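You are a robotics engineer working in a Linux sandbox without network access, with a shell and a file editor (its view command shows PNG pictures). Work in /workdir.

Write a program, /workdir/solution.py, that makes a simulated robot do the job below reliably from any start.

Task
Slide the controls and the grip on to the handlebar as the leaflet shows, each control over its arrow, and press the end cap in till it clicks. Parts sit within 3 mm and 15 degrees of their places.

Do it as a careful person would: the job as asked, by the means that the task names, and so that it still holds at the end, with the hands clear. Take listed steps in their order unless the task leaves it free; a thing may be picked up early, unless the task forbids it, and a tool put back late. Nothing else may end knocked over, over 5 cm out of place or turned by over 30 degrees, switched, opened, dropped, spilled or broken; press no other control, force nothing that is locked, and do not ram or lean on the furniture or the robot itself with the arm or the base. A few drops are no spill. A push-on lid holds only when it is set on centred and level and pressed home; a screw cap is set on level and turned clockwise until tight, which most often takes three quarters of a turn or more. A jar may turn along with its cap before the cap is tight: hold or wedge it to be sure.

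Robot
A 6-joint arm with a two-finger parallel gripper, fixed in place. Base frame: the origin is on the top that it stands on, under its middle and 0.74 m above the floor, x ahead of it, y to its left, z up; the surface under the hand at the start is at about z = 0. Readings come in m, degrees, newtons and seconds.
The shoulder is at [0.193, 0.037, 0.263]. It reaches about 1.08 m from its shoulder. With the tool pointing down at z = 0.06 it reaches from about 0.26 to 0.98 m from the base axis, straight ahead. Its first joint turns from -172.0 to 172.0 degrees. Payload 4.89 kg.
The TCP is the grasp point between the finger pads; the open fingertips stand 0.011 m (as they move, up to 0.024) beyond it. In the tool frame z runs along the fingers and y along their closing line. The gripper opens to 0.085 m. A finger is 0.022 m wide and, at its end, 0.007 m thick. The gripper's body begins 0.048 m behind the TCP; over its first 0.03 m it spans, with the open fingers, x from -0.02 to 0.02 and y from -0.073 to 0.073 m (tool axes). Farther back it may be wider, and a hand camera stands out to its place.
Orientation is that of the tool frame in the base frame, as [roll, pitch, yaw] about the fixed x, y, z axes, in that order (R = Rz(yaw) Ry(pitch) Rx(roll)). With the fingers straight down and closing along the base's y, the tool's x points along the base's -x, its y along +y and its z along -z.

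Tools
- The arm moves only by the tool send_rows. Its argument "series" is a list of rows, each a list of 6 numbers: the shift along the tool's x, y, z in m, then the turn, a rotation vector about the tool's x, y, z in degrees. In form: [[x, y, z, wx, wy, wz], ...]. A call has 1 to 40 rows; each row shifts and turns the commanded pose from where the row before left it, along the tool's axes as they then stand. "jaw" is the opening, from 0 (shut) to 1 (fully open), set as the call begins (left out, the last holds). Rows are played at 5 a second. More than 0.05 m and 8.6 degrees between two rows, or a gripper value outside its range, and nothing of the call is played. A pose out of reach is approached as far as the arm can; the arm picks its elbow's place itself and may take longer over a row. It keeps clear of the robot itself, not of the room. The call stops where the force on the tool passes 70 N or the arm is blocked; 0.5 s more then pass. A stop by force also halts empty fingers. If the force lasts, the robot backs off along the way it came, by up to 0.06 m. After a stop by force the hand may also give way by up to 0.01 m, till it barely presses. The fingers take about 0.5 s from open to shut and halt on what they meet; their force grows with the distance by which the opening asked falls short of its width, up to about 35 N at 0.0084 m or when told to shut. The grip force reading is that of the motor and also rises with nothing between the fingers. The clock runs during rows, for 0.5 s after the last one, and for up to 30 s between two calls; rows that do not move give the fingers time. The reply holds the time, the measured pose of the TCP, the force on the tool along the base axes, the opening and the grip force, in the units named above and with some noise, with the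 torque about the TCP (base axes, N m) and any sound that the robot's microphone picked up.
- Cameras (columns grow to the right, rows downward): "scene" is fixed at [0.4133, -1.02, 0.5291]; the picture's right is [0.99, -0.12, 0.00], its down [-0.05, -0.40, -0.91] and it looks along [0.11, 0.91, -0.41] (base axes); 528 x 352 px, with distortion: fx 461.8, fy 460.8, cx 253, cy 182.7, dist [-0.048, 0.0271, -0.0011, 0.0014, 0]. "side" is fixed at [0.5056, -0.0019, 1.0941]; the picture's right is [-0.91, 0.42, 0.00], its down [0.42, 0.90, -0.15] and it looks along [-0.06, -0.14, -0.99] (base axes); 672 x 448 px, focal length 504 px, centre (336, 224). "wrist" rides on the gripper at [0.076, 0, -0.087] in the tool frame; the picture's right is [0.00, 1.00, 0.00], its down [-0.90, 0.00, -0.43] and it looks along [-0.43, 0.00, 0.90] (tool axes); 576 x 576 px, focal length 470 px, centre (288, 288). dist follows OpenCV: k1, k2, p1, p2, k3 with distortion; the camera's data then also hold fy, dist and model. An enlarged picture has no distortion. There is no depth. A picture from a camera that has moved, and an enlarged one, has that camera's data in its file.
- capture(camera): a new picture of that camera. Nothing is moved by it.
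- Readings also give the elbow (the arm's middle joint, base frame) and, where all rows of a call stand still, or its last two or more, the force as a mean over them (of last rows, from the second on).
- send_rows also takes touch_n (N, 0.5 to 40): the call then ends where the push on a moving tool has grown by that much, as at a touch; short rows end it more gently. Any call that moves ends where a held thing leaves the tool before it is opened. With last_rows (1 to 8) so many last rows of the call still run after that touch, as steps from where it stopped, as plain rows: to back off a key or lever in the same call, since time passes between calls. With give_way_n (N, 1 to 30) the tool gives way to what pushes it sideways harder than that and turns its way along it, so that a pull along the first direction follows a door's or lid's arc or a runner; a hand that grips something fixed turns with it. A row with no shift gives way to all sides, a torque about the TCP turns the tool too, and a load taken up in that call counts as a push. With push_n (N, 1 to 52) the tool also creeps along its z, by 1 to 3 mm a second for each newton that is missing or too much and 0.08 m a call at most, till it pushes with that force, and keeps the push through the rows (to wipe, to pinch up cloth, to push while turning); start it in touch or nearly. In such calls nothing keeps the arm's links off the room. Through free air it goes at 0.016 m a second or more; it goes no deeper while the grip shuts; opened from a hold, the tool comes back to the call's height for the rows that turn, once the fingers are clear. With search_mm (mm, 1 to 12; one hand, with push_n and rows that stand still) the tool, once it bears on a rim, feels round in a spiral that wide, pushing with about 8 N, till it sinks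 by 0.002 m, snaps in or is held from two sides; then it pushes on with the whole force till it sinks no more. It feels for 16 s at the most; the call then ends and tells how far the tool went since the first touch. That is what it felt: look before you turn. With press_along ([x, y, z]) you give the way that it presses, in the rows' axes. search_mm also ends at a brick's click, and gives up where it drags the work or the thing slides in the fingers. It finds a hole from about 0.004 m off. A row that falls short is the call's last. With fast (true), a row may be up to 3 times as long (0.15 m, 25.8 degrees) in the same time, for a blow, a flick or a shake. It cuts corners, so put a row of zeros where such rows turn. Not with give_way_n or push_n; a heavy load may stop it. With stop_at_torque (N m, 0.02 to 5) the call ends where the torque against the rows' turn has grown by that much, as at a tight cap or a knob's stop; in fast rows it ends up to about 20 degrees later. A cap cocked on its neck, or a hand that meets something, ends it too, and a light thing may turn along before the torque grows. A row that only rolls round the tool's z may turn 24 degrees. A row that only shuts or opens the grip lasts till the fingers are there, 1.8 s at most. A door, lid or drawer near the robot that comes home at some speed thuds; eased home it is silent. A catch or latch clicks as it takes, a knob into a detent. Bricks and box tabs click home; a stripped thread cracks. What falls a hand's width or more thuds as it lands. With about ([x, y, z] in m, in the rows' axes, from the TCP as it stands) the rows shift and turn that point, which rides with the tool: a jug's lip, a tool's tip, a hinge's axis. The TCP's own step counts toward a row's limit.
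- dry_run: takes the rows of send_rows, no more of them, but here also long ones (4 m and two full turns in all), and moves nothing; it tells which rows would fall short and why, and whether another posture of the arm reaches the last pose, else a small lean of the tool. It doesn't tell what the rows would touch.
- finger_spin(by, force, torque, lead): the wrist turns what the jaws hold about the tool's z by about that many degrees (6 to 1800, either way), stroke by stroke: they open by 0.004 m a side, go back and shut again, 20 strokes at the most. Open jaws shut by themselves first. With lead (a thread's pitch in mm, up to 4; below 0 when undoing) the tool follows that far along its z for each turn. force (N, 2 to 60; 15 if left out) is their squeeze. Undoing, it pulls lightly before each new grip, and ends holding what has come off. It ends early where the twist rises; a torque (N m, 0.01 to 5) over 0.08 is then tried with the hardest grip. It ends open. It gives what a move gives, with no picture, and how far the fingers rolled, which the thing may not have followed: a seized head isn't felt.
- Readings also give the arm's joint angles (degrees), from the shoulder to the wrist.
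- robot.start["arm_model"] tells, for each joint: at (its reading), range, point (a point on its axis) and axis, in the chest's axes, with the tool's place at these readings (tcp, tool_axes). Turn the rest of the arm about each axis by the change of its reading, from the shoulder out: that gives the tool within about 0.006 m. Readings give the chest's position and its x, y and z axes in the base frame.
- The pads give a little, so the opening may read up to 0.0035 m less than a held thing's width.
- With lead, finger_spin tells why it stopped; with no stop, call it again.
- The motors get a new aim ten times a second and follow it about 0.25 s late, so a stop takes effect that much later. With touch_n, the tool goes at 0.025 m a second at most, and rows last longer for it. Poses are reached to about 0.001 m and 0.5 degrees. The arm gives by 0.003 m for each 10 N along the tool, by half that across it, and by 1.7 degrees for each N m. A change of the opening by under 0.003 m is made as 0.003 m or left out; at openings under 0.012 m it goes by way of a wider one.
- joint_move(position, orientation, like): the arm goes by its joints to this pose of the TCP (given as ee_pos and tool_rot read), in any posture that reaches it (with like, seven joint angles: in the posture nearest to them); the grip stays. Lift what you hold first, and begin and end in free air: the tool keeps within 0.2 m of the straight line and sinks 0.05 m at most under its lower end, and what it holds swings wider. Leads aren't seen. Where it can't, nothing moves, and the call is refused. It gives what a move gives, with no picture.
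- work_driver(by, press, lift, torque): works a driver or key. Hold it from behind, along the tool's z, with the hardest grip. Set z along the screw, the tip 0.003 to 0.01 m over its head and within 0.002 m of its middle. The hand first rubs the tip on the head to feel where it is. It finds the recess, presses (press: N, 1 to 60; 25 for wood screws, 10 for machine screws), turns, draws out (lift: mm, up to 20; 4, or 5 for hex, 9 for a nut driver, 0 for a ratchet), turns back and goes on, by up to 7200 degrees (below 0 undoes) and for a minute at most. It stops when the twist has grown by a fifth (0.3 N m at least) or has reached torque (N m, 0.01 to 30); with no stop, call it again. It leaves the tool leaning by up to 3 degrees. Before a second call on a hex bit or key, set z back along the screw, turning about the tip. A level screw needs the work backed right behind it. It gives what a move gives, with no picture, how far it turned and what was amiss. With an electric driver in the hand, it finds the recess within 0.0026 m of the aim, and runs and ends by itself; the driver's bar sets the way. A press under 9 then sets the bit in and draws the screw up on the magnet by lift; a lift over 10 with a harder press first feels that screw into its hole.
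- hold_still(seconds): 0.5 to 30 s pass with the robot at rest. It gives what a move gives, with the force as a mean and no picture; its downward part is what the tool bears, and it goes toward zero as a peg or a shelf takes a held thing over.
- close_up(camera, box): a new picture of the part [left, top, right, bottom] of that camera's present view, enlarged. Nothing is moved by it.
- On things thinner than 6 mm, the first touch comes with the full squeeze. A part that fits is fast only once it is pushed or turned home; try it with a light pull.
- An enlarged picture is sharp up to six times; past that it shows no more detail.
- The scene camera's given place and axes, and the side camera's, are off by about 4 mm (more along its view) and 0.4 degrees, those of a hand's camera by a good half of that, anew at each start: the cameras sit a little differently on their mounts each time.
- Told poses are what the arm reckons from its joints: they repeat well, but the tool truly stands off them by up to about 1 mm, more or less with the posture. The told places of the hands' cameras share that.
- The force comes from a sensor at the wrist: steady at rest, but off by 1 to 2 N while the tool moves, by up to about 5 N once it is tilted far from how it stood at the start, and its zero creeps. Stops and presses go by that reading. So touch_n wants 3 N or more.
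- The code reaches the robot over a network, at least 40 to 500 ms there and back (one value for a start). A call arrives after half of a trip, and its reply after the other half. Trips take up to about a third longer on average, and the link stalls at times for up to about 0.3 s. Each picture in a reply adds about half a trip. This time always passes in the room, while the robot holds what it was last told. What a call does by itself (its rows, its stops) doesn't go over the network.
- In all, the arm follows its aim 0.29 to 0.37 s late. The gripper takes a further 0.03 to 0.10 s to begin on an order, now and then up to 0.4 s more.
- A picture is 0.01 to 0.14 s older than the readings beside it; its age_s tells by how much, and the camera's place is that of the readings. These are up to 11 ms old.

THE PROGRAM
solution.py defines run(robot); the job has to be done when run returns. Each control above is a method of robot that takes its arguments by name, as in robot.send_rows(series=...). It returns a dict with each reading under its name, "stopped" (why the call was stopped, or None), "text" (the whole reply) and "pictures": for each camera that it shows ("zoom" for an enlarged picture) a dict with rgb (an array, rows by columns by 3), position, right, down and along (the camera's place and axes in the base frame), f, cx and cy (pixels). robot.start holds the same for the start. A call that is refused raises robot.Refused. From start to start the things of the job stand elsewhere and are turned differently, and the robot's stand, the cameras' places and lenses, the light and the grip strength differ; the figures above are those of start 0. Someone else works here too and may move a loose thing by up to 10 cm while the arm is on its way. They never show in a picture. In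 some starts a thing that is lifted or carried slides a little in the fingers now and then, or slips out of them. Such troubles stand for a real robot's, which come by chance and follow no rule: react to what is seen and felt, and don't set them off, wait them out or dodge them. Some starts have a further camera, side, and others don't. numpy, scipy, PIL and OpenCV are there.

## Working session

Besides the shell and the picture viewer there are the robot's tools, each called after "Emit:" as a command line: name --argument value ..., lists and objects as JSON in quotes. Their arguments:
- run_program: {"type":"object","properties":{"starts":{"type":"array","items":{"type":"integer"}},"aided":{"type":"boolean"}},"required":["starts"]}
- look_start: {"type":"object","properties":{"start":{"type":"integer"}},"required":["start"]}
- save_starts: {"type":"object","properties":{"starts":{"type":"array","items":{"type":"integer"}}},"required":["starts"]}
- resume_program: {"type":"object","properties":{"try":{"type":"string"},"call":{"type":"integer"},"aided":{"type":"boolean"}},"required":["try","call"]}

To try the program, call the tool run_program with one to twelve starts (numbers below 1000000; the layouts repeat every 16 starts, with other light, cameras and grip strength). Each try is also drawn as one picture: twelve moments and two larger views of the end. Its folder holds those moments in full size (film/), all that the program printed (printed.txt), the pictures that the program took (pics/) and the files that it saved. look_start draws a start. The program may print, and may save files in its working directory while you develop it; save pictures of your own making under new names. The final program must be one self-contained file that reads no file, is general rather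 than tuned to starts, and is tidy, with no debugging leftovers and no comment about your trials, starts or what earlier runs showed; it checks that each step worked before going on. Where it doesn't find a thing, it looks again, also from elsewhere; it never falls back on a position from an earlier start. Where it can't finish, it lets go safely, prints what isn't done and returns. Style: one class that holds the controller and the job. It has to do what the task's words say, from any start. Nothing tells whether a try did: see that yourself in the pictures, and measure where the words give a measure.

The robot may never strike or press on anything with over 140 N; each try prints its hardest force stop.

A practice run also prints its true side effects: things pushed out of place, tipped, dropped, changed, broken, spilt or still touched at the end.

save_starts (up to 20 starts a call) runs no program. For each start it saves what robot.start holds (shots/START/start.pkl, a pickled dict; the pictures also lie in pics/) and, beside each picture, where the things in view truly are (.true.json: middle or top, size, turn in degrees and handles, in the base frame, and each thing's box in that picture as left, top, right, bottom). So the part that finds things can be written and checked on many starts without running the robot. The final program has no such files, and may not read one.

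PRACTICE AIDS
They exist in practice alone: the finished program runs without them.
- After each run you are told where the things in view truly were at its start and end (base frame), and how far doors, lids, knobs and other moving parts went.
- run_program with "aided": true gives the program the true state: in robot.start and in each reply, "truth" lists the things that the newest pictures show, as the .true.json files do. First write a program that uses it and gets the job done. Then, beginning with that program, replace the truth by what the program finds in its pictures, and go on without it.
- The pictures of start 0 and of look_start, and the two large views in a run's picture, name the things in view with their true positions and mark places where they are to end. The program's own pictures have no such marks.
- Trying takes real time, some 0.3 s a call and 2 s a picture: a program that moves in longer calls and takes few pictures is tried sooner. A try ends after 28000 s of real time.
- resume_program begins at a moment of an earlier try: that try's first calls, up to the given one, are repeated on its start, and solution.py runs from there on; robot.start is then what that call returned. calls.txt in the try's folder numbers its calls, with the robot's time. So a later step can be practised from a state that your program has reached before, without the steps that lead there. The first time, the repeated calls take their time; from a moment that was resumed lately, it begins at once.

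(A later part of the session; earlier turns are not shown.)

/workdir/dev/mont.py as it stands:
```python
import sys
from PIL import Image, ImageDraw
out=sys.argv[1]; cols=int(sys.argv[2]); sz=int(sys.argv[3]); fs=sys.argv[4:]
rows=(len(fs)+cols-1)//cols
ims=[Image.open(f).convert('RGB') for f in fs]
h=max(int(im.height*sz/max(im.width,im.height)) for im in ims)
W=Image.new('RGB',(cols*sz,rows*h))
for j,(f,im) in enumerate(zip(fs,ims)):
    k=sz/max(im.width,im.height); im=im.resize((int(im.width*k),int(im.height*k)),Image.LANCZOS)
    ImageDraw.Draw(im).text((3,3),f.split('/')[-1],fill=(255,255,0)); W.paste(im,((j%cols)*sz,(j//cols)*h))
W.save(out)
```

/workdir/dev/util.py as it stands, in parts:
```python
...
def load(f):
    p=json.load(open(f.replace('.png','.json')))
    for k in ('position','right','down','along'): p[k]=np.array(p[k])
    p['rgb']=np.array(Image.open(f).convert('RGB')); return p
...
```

View /workdir/pics/a.png

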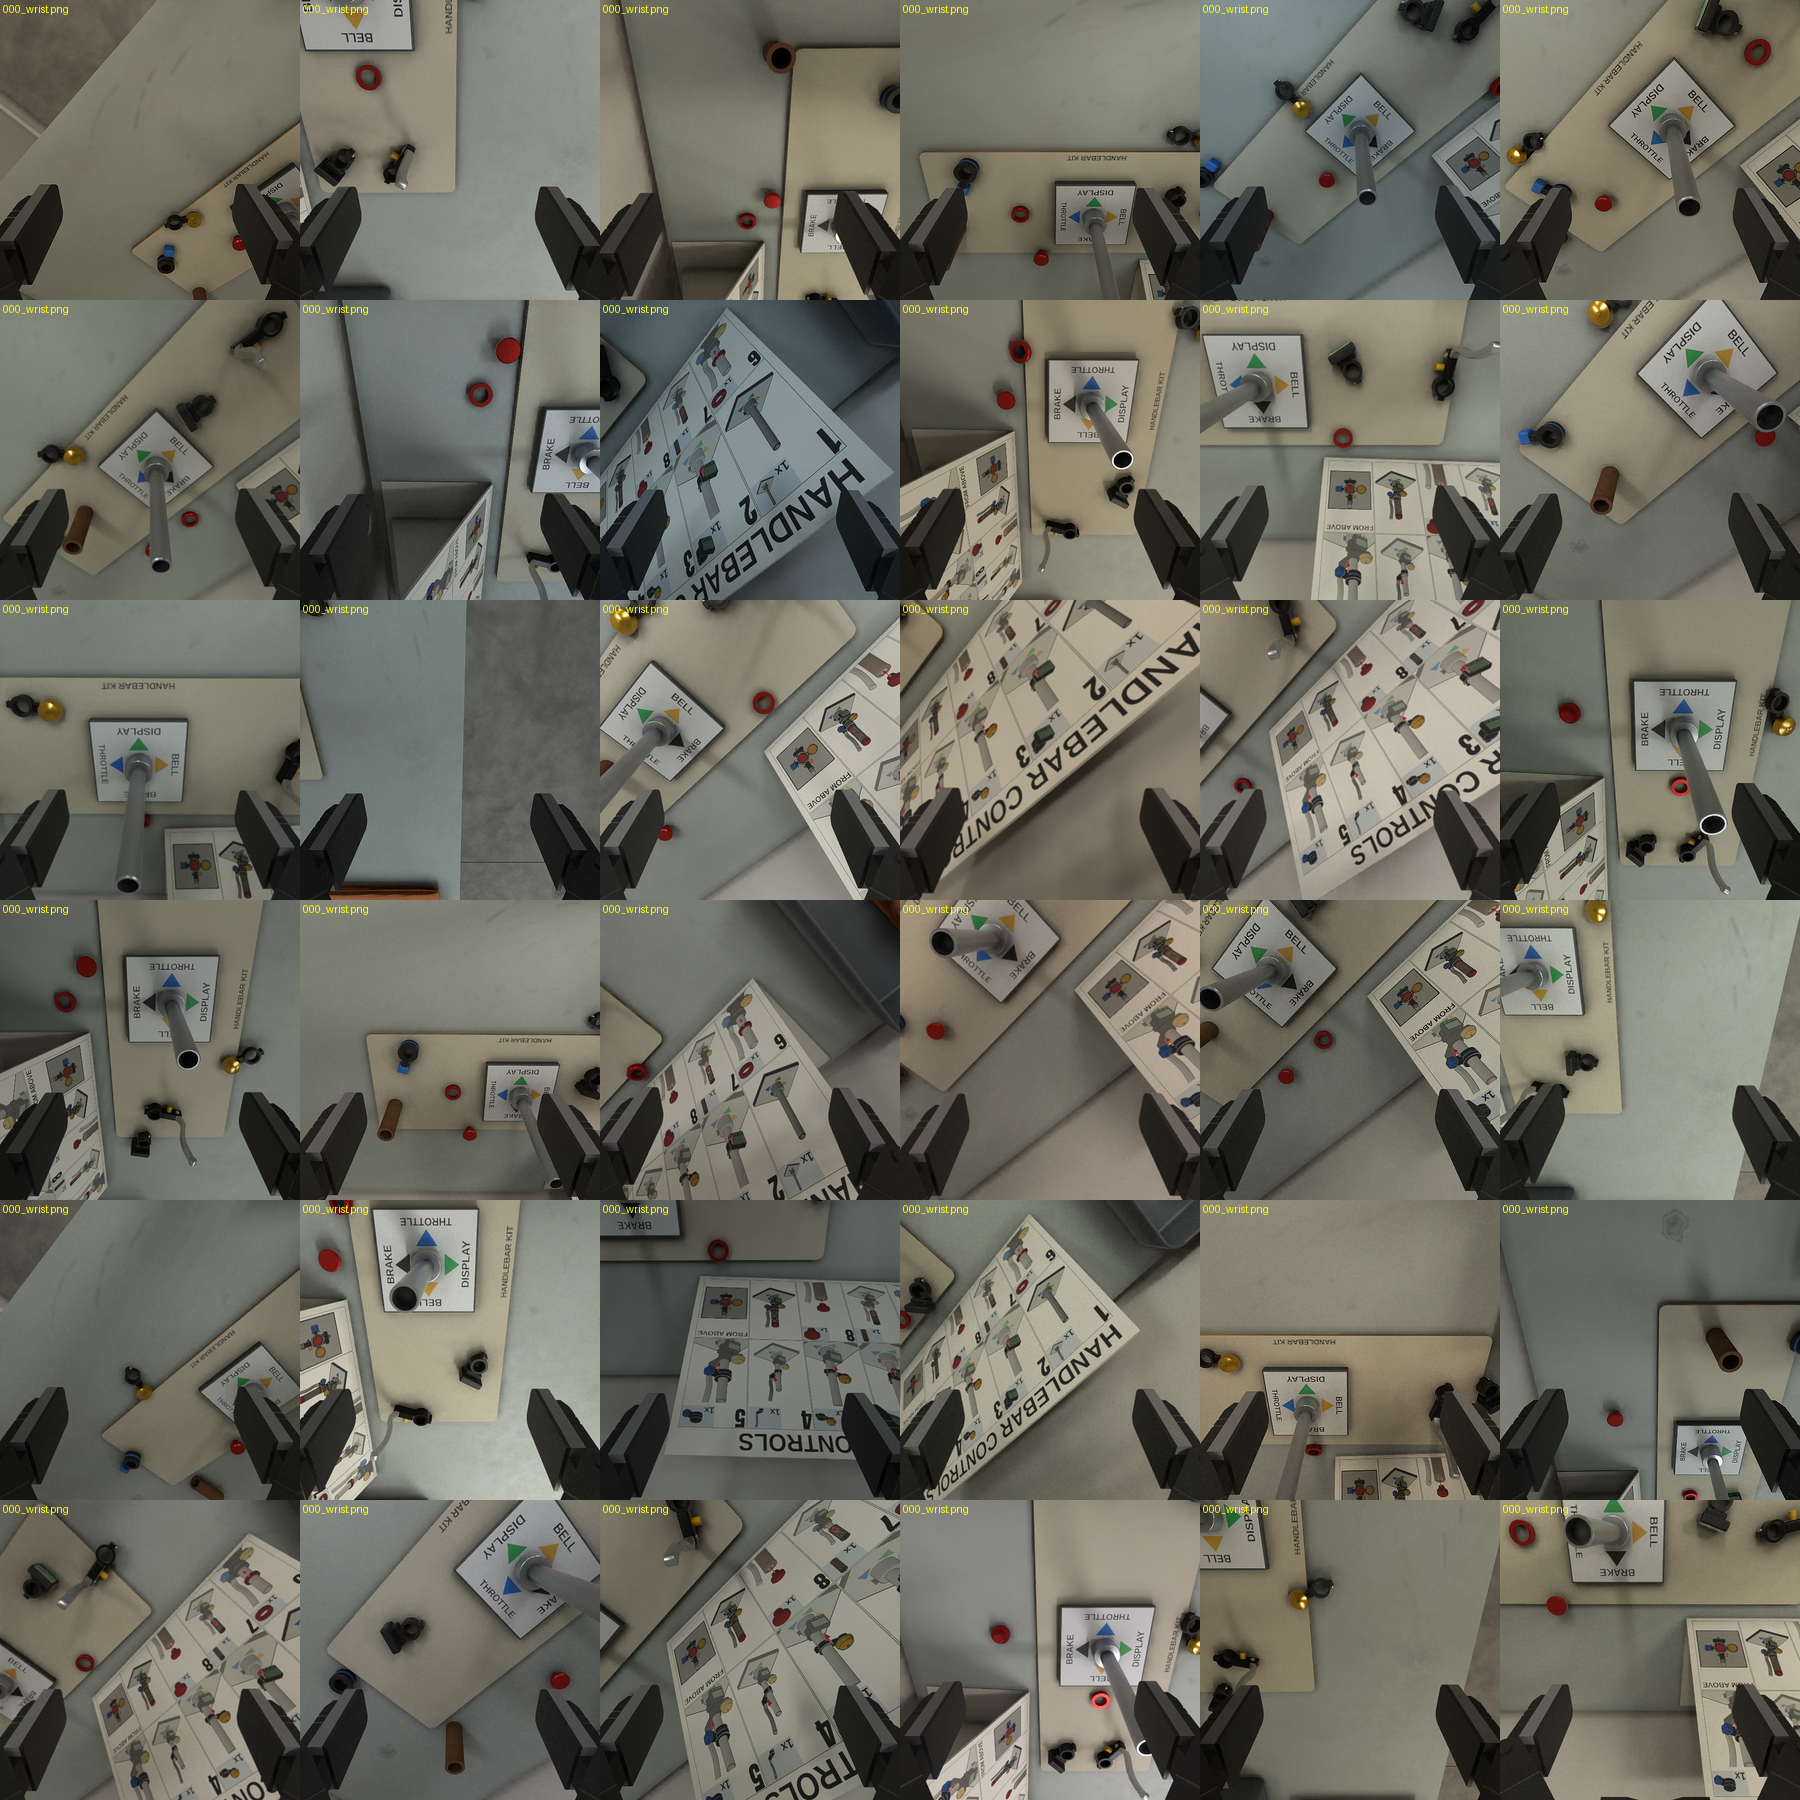

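```bash
cd /workdir; cat > dev/t6.py <<'E'
import json,pickle,os,numpy as np
for i in list(range(36)):
    d={}
    cams=[c for c in ['scene','side','wrist'] if os.path.exists(f'shots/{i}/pics/000_{c}.true.json')]
    for c in cams:
        for o in json.load(open(f'shots/{i}/pics/000_{c}.true.json'))['things']: d[o['name']]=o
    s=pickle.load(open(f'shots/{i}/start.pkl','rb'))
    print(i,len(cams),np.round(s['ee_pos'],2),round(s['tool_rot'][2]),' '.join(f"{k.split()[-1][:4]}({o['centre'][0]:.2f},{o['centre'][1]:.2f},y{o['yaw']:.0f},t{o['tilt']})" for k,o in d.items() if 'size' in o and k.split()[-1] not in('board','leaflet')))
E
python3 dev/t6.py; python3 dev/mont.py pics/a.png 3 576 shots/{17,33,9,25,18,2}/pics/000_wrist.png
```

```text
0 3 [ 0.32 -0.42  0.33] 180 disp(0.34,-0.01,y90,t0) bell(0.59,-0.36,y-163,t0) leve(0.42,0.06,y102,t0) thro(0.70,-0.39,y-98,t0) coll(0.72,-0.07,y-52,t0) grip(0.83,-0.30,y-123,t0) cap(0.65,-0.23,y125,t0)
1 3 [ 0.56 -0.22  0.29] -180 disp(0.68,-0.39,y41,t0) bell(0.42,-0.19,y117,t14) leve(0.68,-0.30,y-126,t0) thro(0.21,-0.21,y-176,t0) coll(0.55,-0.33,y163,t0) grip(0.18,-0.35,y-133,t0) cap(0.42,-0.51,y-83,t180) stan(0.44,-0.34,y-180,t0)
2 3 [ 0.19 -0.51  0.3 ] 180 disp(0.75,-0.39,y73,t17) bell(0.55,-0.20,y27,t0) leve(0.67,-0.34,y168,t0) thro(0.20,-0.28,y-165,t0) coll(0.44,-0.51,y94,t0) grip(0.14,-0.47,y-112,t0) cap(0.38,-0.47,y-13,t0) stan(0.44,-0.34,y180,t0)
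3 3 [ 0.1  -0.54  0.3 ] -180 disp(0.30,-0.31,y71,t0) bell(0.18,-0.30,y175,t0) leve(0.33,-0.21,y-165,t0) thro(0.25,-0.69,y72,t0) coll(0.34,-0.60,y-137,t0) grip(0.37,-0.73,y-38,t0) cap(0.44,-0.56,y108,t0) stan(0.34,-0.46,y-90,t0)
4 3 [ 0.51 -0.14  0.35] 180 disp(0.41,-0.04,y164,t0) bell(0.54,-0.24,y131,t0) leve(0.41,0.05,y-130,t0) thro(0.69,-0.44,y-134,t0) coll(0.52,0.12,y-133,t26) grip(0.80,-0.33,y-148,t0) cap(0.70,-0.19,y46,t0) stan(0.60,-0.12,y-45,t0)
5 3 [ 0.47 -0.08  0.3 ] -180 disp(0.38,0.01,y-20,t0) bell(0.57,-0.30,y40,t21) leve(0.33,0.10,y153,t0) thro(0.66,-0.27,y-30,t0) coll(0.42,0.07,y-118,t0) grip(0.80,-0.30,y44,t90) cap(0.68,-0.17,y36,t0) stan(0.53,-0.05,y-45,t0)
6 3 [ 0.47 -0.13  0.31] 180 disp(0.49,-0.06,y34,t0) bell(0.58,-0.29,y177,t0) leve(0.39,0.01,y38,t0) thro(0.77,-0.35,y4,t0) coll(0.73,-0.05,y88,t0) grip(0.71,-0.26,y168,t0) cap(0.80,-0.13,y-60,t0) stan(0.60,-0.12,y-45,t0)
7 3 [ 0.35 -0.54  0.28] 180 disp(0.61,-0.28,y-4,t0) bell(0.32,-0.23,y90,t0) leve(0.68,-0.36,y-17,t0) thro(0.20,-0.20,y162,t13) coll(0.35,-0.50,y-174,t0) grip(0.19,-0.43,y-83,t0) cap(0.29,-0.47,y-79,t0) stan(0.44,-0.34,y-180,t0)
8 3 [0.4  0.25 0.3 ] 180 disp(0.33,-0.10,y132,t0) bell(0.52,-0.42,y121,t0) leve(0.37,0.04,y-88,t0) thro(0.73,-0.44,y61,t12) coll(0.43,-0.09,y-111,t0) grip(0.83,-0.25,y-44,t90) cap(0.67,-0.20,y70,t0)
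9 3 [ 0.41 -0.41  0.35] 180 disp(0.61,-0.26,y60,t0) bell(0.32,-0.18,y154,t9) leve(0.72,-0.38,y-19,t0) thro(0.17,-0.21,y32,t0) coll(0.36,-0.45,y56,t25) grip(0.19,-0.33,y-108,t0) cap(0.43,-0.48,y-180,t0) stan(0.44,-0.34,y-180,t0)
10 3 [ 0.34 -0.32  0.32] -180 disp(0.31,-0.32,y-59,t0) bell(0.18,-0.54,y-60,t9) leve(0.31,-0.17,y-97,t0) thro(0.18,-0.76,y152,t9) coll(0.43,-0.33,y-115,t0) grip(0.30,-0.59,y164,t0) cap(0.36,-0.65,y-85,t0) stan(0.34,-0.46,y-90,t0)
11 3 [ 0.59 -0.24  0.3 ] 180 disp(0.45,0.07,y84,t0) bell(0.47,-0.29,y40,t0) leve(0.33,-0.01,y90,t0) thro(0.66,-0.42,y5,t0) coll(0.50,0.02,y-46,t0) grip(0.74,-0.31,y-127,t0) cap(0.66,-0.06,y100,t0) stan(0.56,-0.16,y-45,t0)
12 3 [ 0.18 -0.49  0.27] 180 disp(0.26,-0.19,y119,t13) bell(0.20,-0.66,y171,t0) leve(0.29,-0.27,y76,t0) thro(0.14,-0.82,y48,t0) coll(0.41,-0.51,y-52,t17) grip(0.36,-0.78,y-147,t0) cap(0.43,-0.72,y-171,t0) stan(0.28,-0.51,y-90,t0)
13 3 [0.54 0.07 0.38] -180 disp(0.62,-0.26,y-80,t0) bell(0.42,-0.17,y-1,t0) leve(0.70,-0.41,y144,t0) thro(0.18,-0.20,y-110,t23) coll(0.60,-0.36,y-29,t0) grip(0.18,-0.35,y-15,t0) cap(0.36,-0.53,y121,t0)
14 3 [0.54 0.02 0.31] 180 disp(0.41,-0.02,y-138,t0) bell(0.43,-0.14,y44,t0) leve(0.38,0.09,y51,t0) thro(0.83,-0.43,y88,t0) coll(0.56,0.04,y-68,t0) grip(0.68,-0.24,y85,t0) cap(0.83,-0.15,y-56,t0) stan(0.60,-0.12,y-45,t0)
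15 3 [0.43 0.36 0.33] 180 disp(0.58,-0.26,y23,t0) bell(0.34,-0.14,y-130,t22) leve(0.33,0.11,y1,t0) thro(0.69,-0.38,y94,t0) coll(0.48,0.07,y-122,t0) grip(0.79,-0.19,y-136,t0) cap(0.67,-0.01,y65,t0)
16 3 [0.51 0.16 0.35] 180 disp(0.34,-0.01,y90,t0) bell(0.59,-0.36,y-163,t0) leve(0.42,0.06,y102,t0) thro(0.70,-0.39,y-98,t0) coll(0.72,-0.07,y-52,t0) grip(0.83,-0.30,y-123,t0) cap(0.65,-0.23,y125,t0) stan(0.56,-0.16,y-45,t0)
17 3 [ 0.38 -0.38  0.28] 180 disp(0.68,-0.39,y41,t0) bell(0.42,-0.19,y117,t14) leve(0.68,-0.30,y-126,t0) thro(0.21,-0.21,y-176,t0) coll(0.55,-0.33,y163,t0) grip(0.18,-0.35,y-133,t0) cap(0.42,-0.51,y-83,t180) stan(0.44,-0.34,y-180,t0)
18 3 [ 0.41 -0.37  0.34] 180 disp(0.75,-0.39,y73,t17) bell(0.55,-0.20,y27,t0) leve(0.67,-0.34,y168,t0) thro(0.20,-0.28,y-165,t0) coll(0.44,-0.51,y94,t0) grip(0.14,-0.47,y-112,t0) cap(0.38,-0.47,y-13,t0) stan(0.44,-0.34,y180,t0)
19 3 [ 0.11 -0.6   0.36] -180 disp(0.30,-0.31,y71,t0) bell(0.18,-0.30,y175,t0) leve(0.33,-0.21,y-165,t0) thro(0.25,-0.69,y72,t0) coll(0.34,-0.60,y-137,t0) grip(0.37,-0.73,y-38,t0) cap(0.44,-0.56,y108,t0) stan(0.34,-0.46,y-90,t0)
20 3 [0.38 0.31 0.29] -180 disp(0.41,-0.04,y164,t0) bell(0.54,-0.24,y131,t0) leve(0.41,0.05,y-130,t0) thro(0.69,-0.44,y-134,t0) coll(0.52,0.12,y-133,t26) grip(0.80,-0.33,y-148,t0) cap(0.70,-0.19,y46,t0) crat(0.17,0.54,y-45,t0)
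21 3 [0.6  0.03 0.35] -180 disp(0.38,0.01,y-20,t0) bell(0.57,-0.30,y40,t21) leve(0.33,0.10,y153,t0) thro(0.66,-0.27,y-30,t0) coll(0.42,0.07,y-118,t0) grip(0.80,-0.30,y44,t90) cap(0.68,-0.17,y36,t0) stan(0.53,-0.05,y-45,t0)
22 3 [ 0.62 -0.    0.35] -180 disp(0.49,-0.06,y34,t0) bell(0.58,-0.29,y177,t0) leve(0.39,0.01,y38,t0) thro(0.77,-0.35,y4,t0) coll(0.73,-0.05,y88,t0) grip(0.71,-0.26,y168,t0) cap(0.80,-0.13,y-60,t0) stan(0.60,-0.12,y-45,t0)
23 3 [ 0.45 -0.14  0.36] 180 disp(0.61,-0.28,y-4,t0) bell(0.32,-0.23,y90,t0) leve(0.68,-0.36,y-17,t0) thro(0.20,-0.20,y162,t13) coll(0.35,-0.50,y-174,t0) grip(0.19,-0.43,y-83,t0) cap(0.29,-0.47,y-79,t0) stan(0.44,-0.34,y-180,t0)
24 3 [ 0.32 -0.39  0.33] -180 disp(0.33,-0.10,y132,t0) bell(0.52,-0.42,y121,t0) leve(0.37,0.04,y-88,t0) thro(0.73,-0.44,y61,t12) coll(0.43,-0.09,y-111,t0) grip(0.83,-0.25,y-44,t90) cap(0.67,-0.20,y70,t0) stan(0.53,-0.19,y-45,t0)
25 3 [ 0.47 -0.31  0.32] 180 disp(0.61,-0.26,y60,t0) bell(0.32,-0.18,y154,t9) leve(0.72,-0.38,y-19,t0) thro(0.17,-0.21,y32,t0) coll(0.36,-0.45,y56,t25) grip(0.19,-0.33,y-108,t0) cap(0.43,-0.48,y-180,t0) stan(0.44,-0.34,y-180,t0)
26 3 [ 0.48 -0.27  0.37] 180 disp(0.31,-0.32,y-59,t0) bell(0.18,-0.54,y-60,t9) leve(0.31,-0.17,y-97,t0) thro(0.18,-0.76,y152,t9) coll(0.43,-0.33,y-115,t0) grip(0.30,-0.59,y164,t0) cap(0.36,-0.65,y-85,t0) stan(0.34,-0.46,y-90,t0)
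27 3 [0.43 0.3  0.37] 180 disp(0.45,0.07,y84,t0) bell(0.47,-0.29,y40,t0) leve(0.33,-0.01,y90,t0) thro(0.66,-0.42,y5,t0) coll(0.50,0.02,y-46,t0) grip(0.74,-0.31,y-127,t0) cap(0.66,-0.06,y100,t0)
28 3 [ 0.08 -0.43  0.29] -180 disp(0.26,-0.19,y119,t13) bell(0.20,-0.66,y171,t0) leve(0.29,-0.27,y76,t0) thro(0.14,-0.82,y48,t0) coll(0.41,-0.51,y-52,t17) grip(0.36,-0.78,y-147,t0) cap(0.43,-0.72,y-171,t0) stan(0.28,-0.51,y-90,t0)
29 3 [ 0.1  -0.46  0.31] -180 disp(0.62,-0.26,y-80,t0) bell(0.42,-0.17,y-1,t0) leve(0.70,-0.41,y144,t0) thro(0.18,-0.20,y-110,t23) coll(0.60,-0.36,y-29,t0) grip(0.18,-0.35,y-15,t0) cap(0.36,-0.53,y121,t0)
30 3 [0.41 0.17 0.34] -180 disp(0.41,-0.02,y-138,t0) bell(0.43,-0.14,y44,t0) leve(0.38,0.09,y51,t0) thro(0.83,-0.43,y88,t0) coll(0.56,0.04,y-68,t0) grip(0.68,-0.24,y85,t0) cap(0.83,-0.15,y-56,t0)
31 3 [ 0.52 -0.19  0.28] 180 disp(0.58,-0.26,y23,t0) bell(0.34,-0.14,y-130,t22) leve(0.33,0.11,y1,t0) thro(0.69,-0.38,y94,t0) coll(0.48,0.07,y-122,t0) grip(0.79,-0.19,y-136,t0) cap(0.67,-0.01,y65,t0) stan(0.49,-0.09,y-45,t0)
32 3 [0.5  0.14 0.3 ] 180 disp(0.34,-0.01,y90,t0) bell(0.59,-0.36,y-163,t0) leve(0.42,0.06,y102,t0) thro(0.70,-0.39,y-98,t0) coll(0.72,-0.07,y-52,t0) grip(0.83,-0.30,y-123,t0) cap(0.65,-0.23,y125,t0) stan(0.56,-0.16,y-45,t0)
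33 3 [ 0.34 -0.42  0.3 ] 180 disp(0.68,-0.40,y41,t0) bell(0.42,-0.19,y117,t14) leve(0.68,-0.30,y-126,t0) thro(0.21,-0.21,y-176,t0) coll(0.55,-0.33,y163,t0) grip(0.18,-0.35,y-133,t0) cap(0.42,-0.51,y-83,t180) stan(0.44,-0.34,y-180,t0)
34 3 [ 0.53 -0.14  0.33] 180 disp(0.75,-0.39,y73,t17) bell(0.55,-0.20,y27,t0) leve(0.67,-0.34,y168,t0) thro(0.20,-0.28,y-165,t0) coll(0.44,-0.51,y94,t0) grip(0.14,-0.47,y-112,t0) cap(0.38,-0.47,y-13,t0) stan(0.44,-0.34,y-180,t0)
35 3 [ 0.41 -0.41  0.32] -180 disp(0.30,-0.31,y71,t0) bell(0.18,-0.30,y175,t0) leve(0.33,-0.21,y-165,t0) thro(0.25,-0.69,y72,t0) coll(0.34,-0.60,y-137,t0) grip(0.37,-0.73,y-38,t0) cap(0.44,-0.56,y108,t0) stan(0.34,-0.46,y-90,t0)
```

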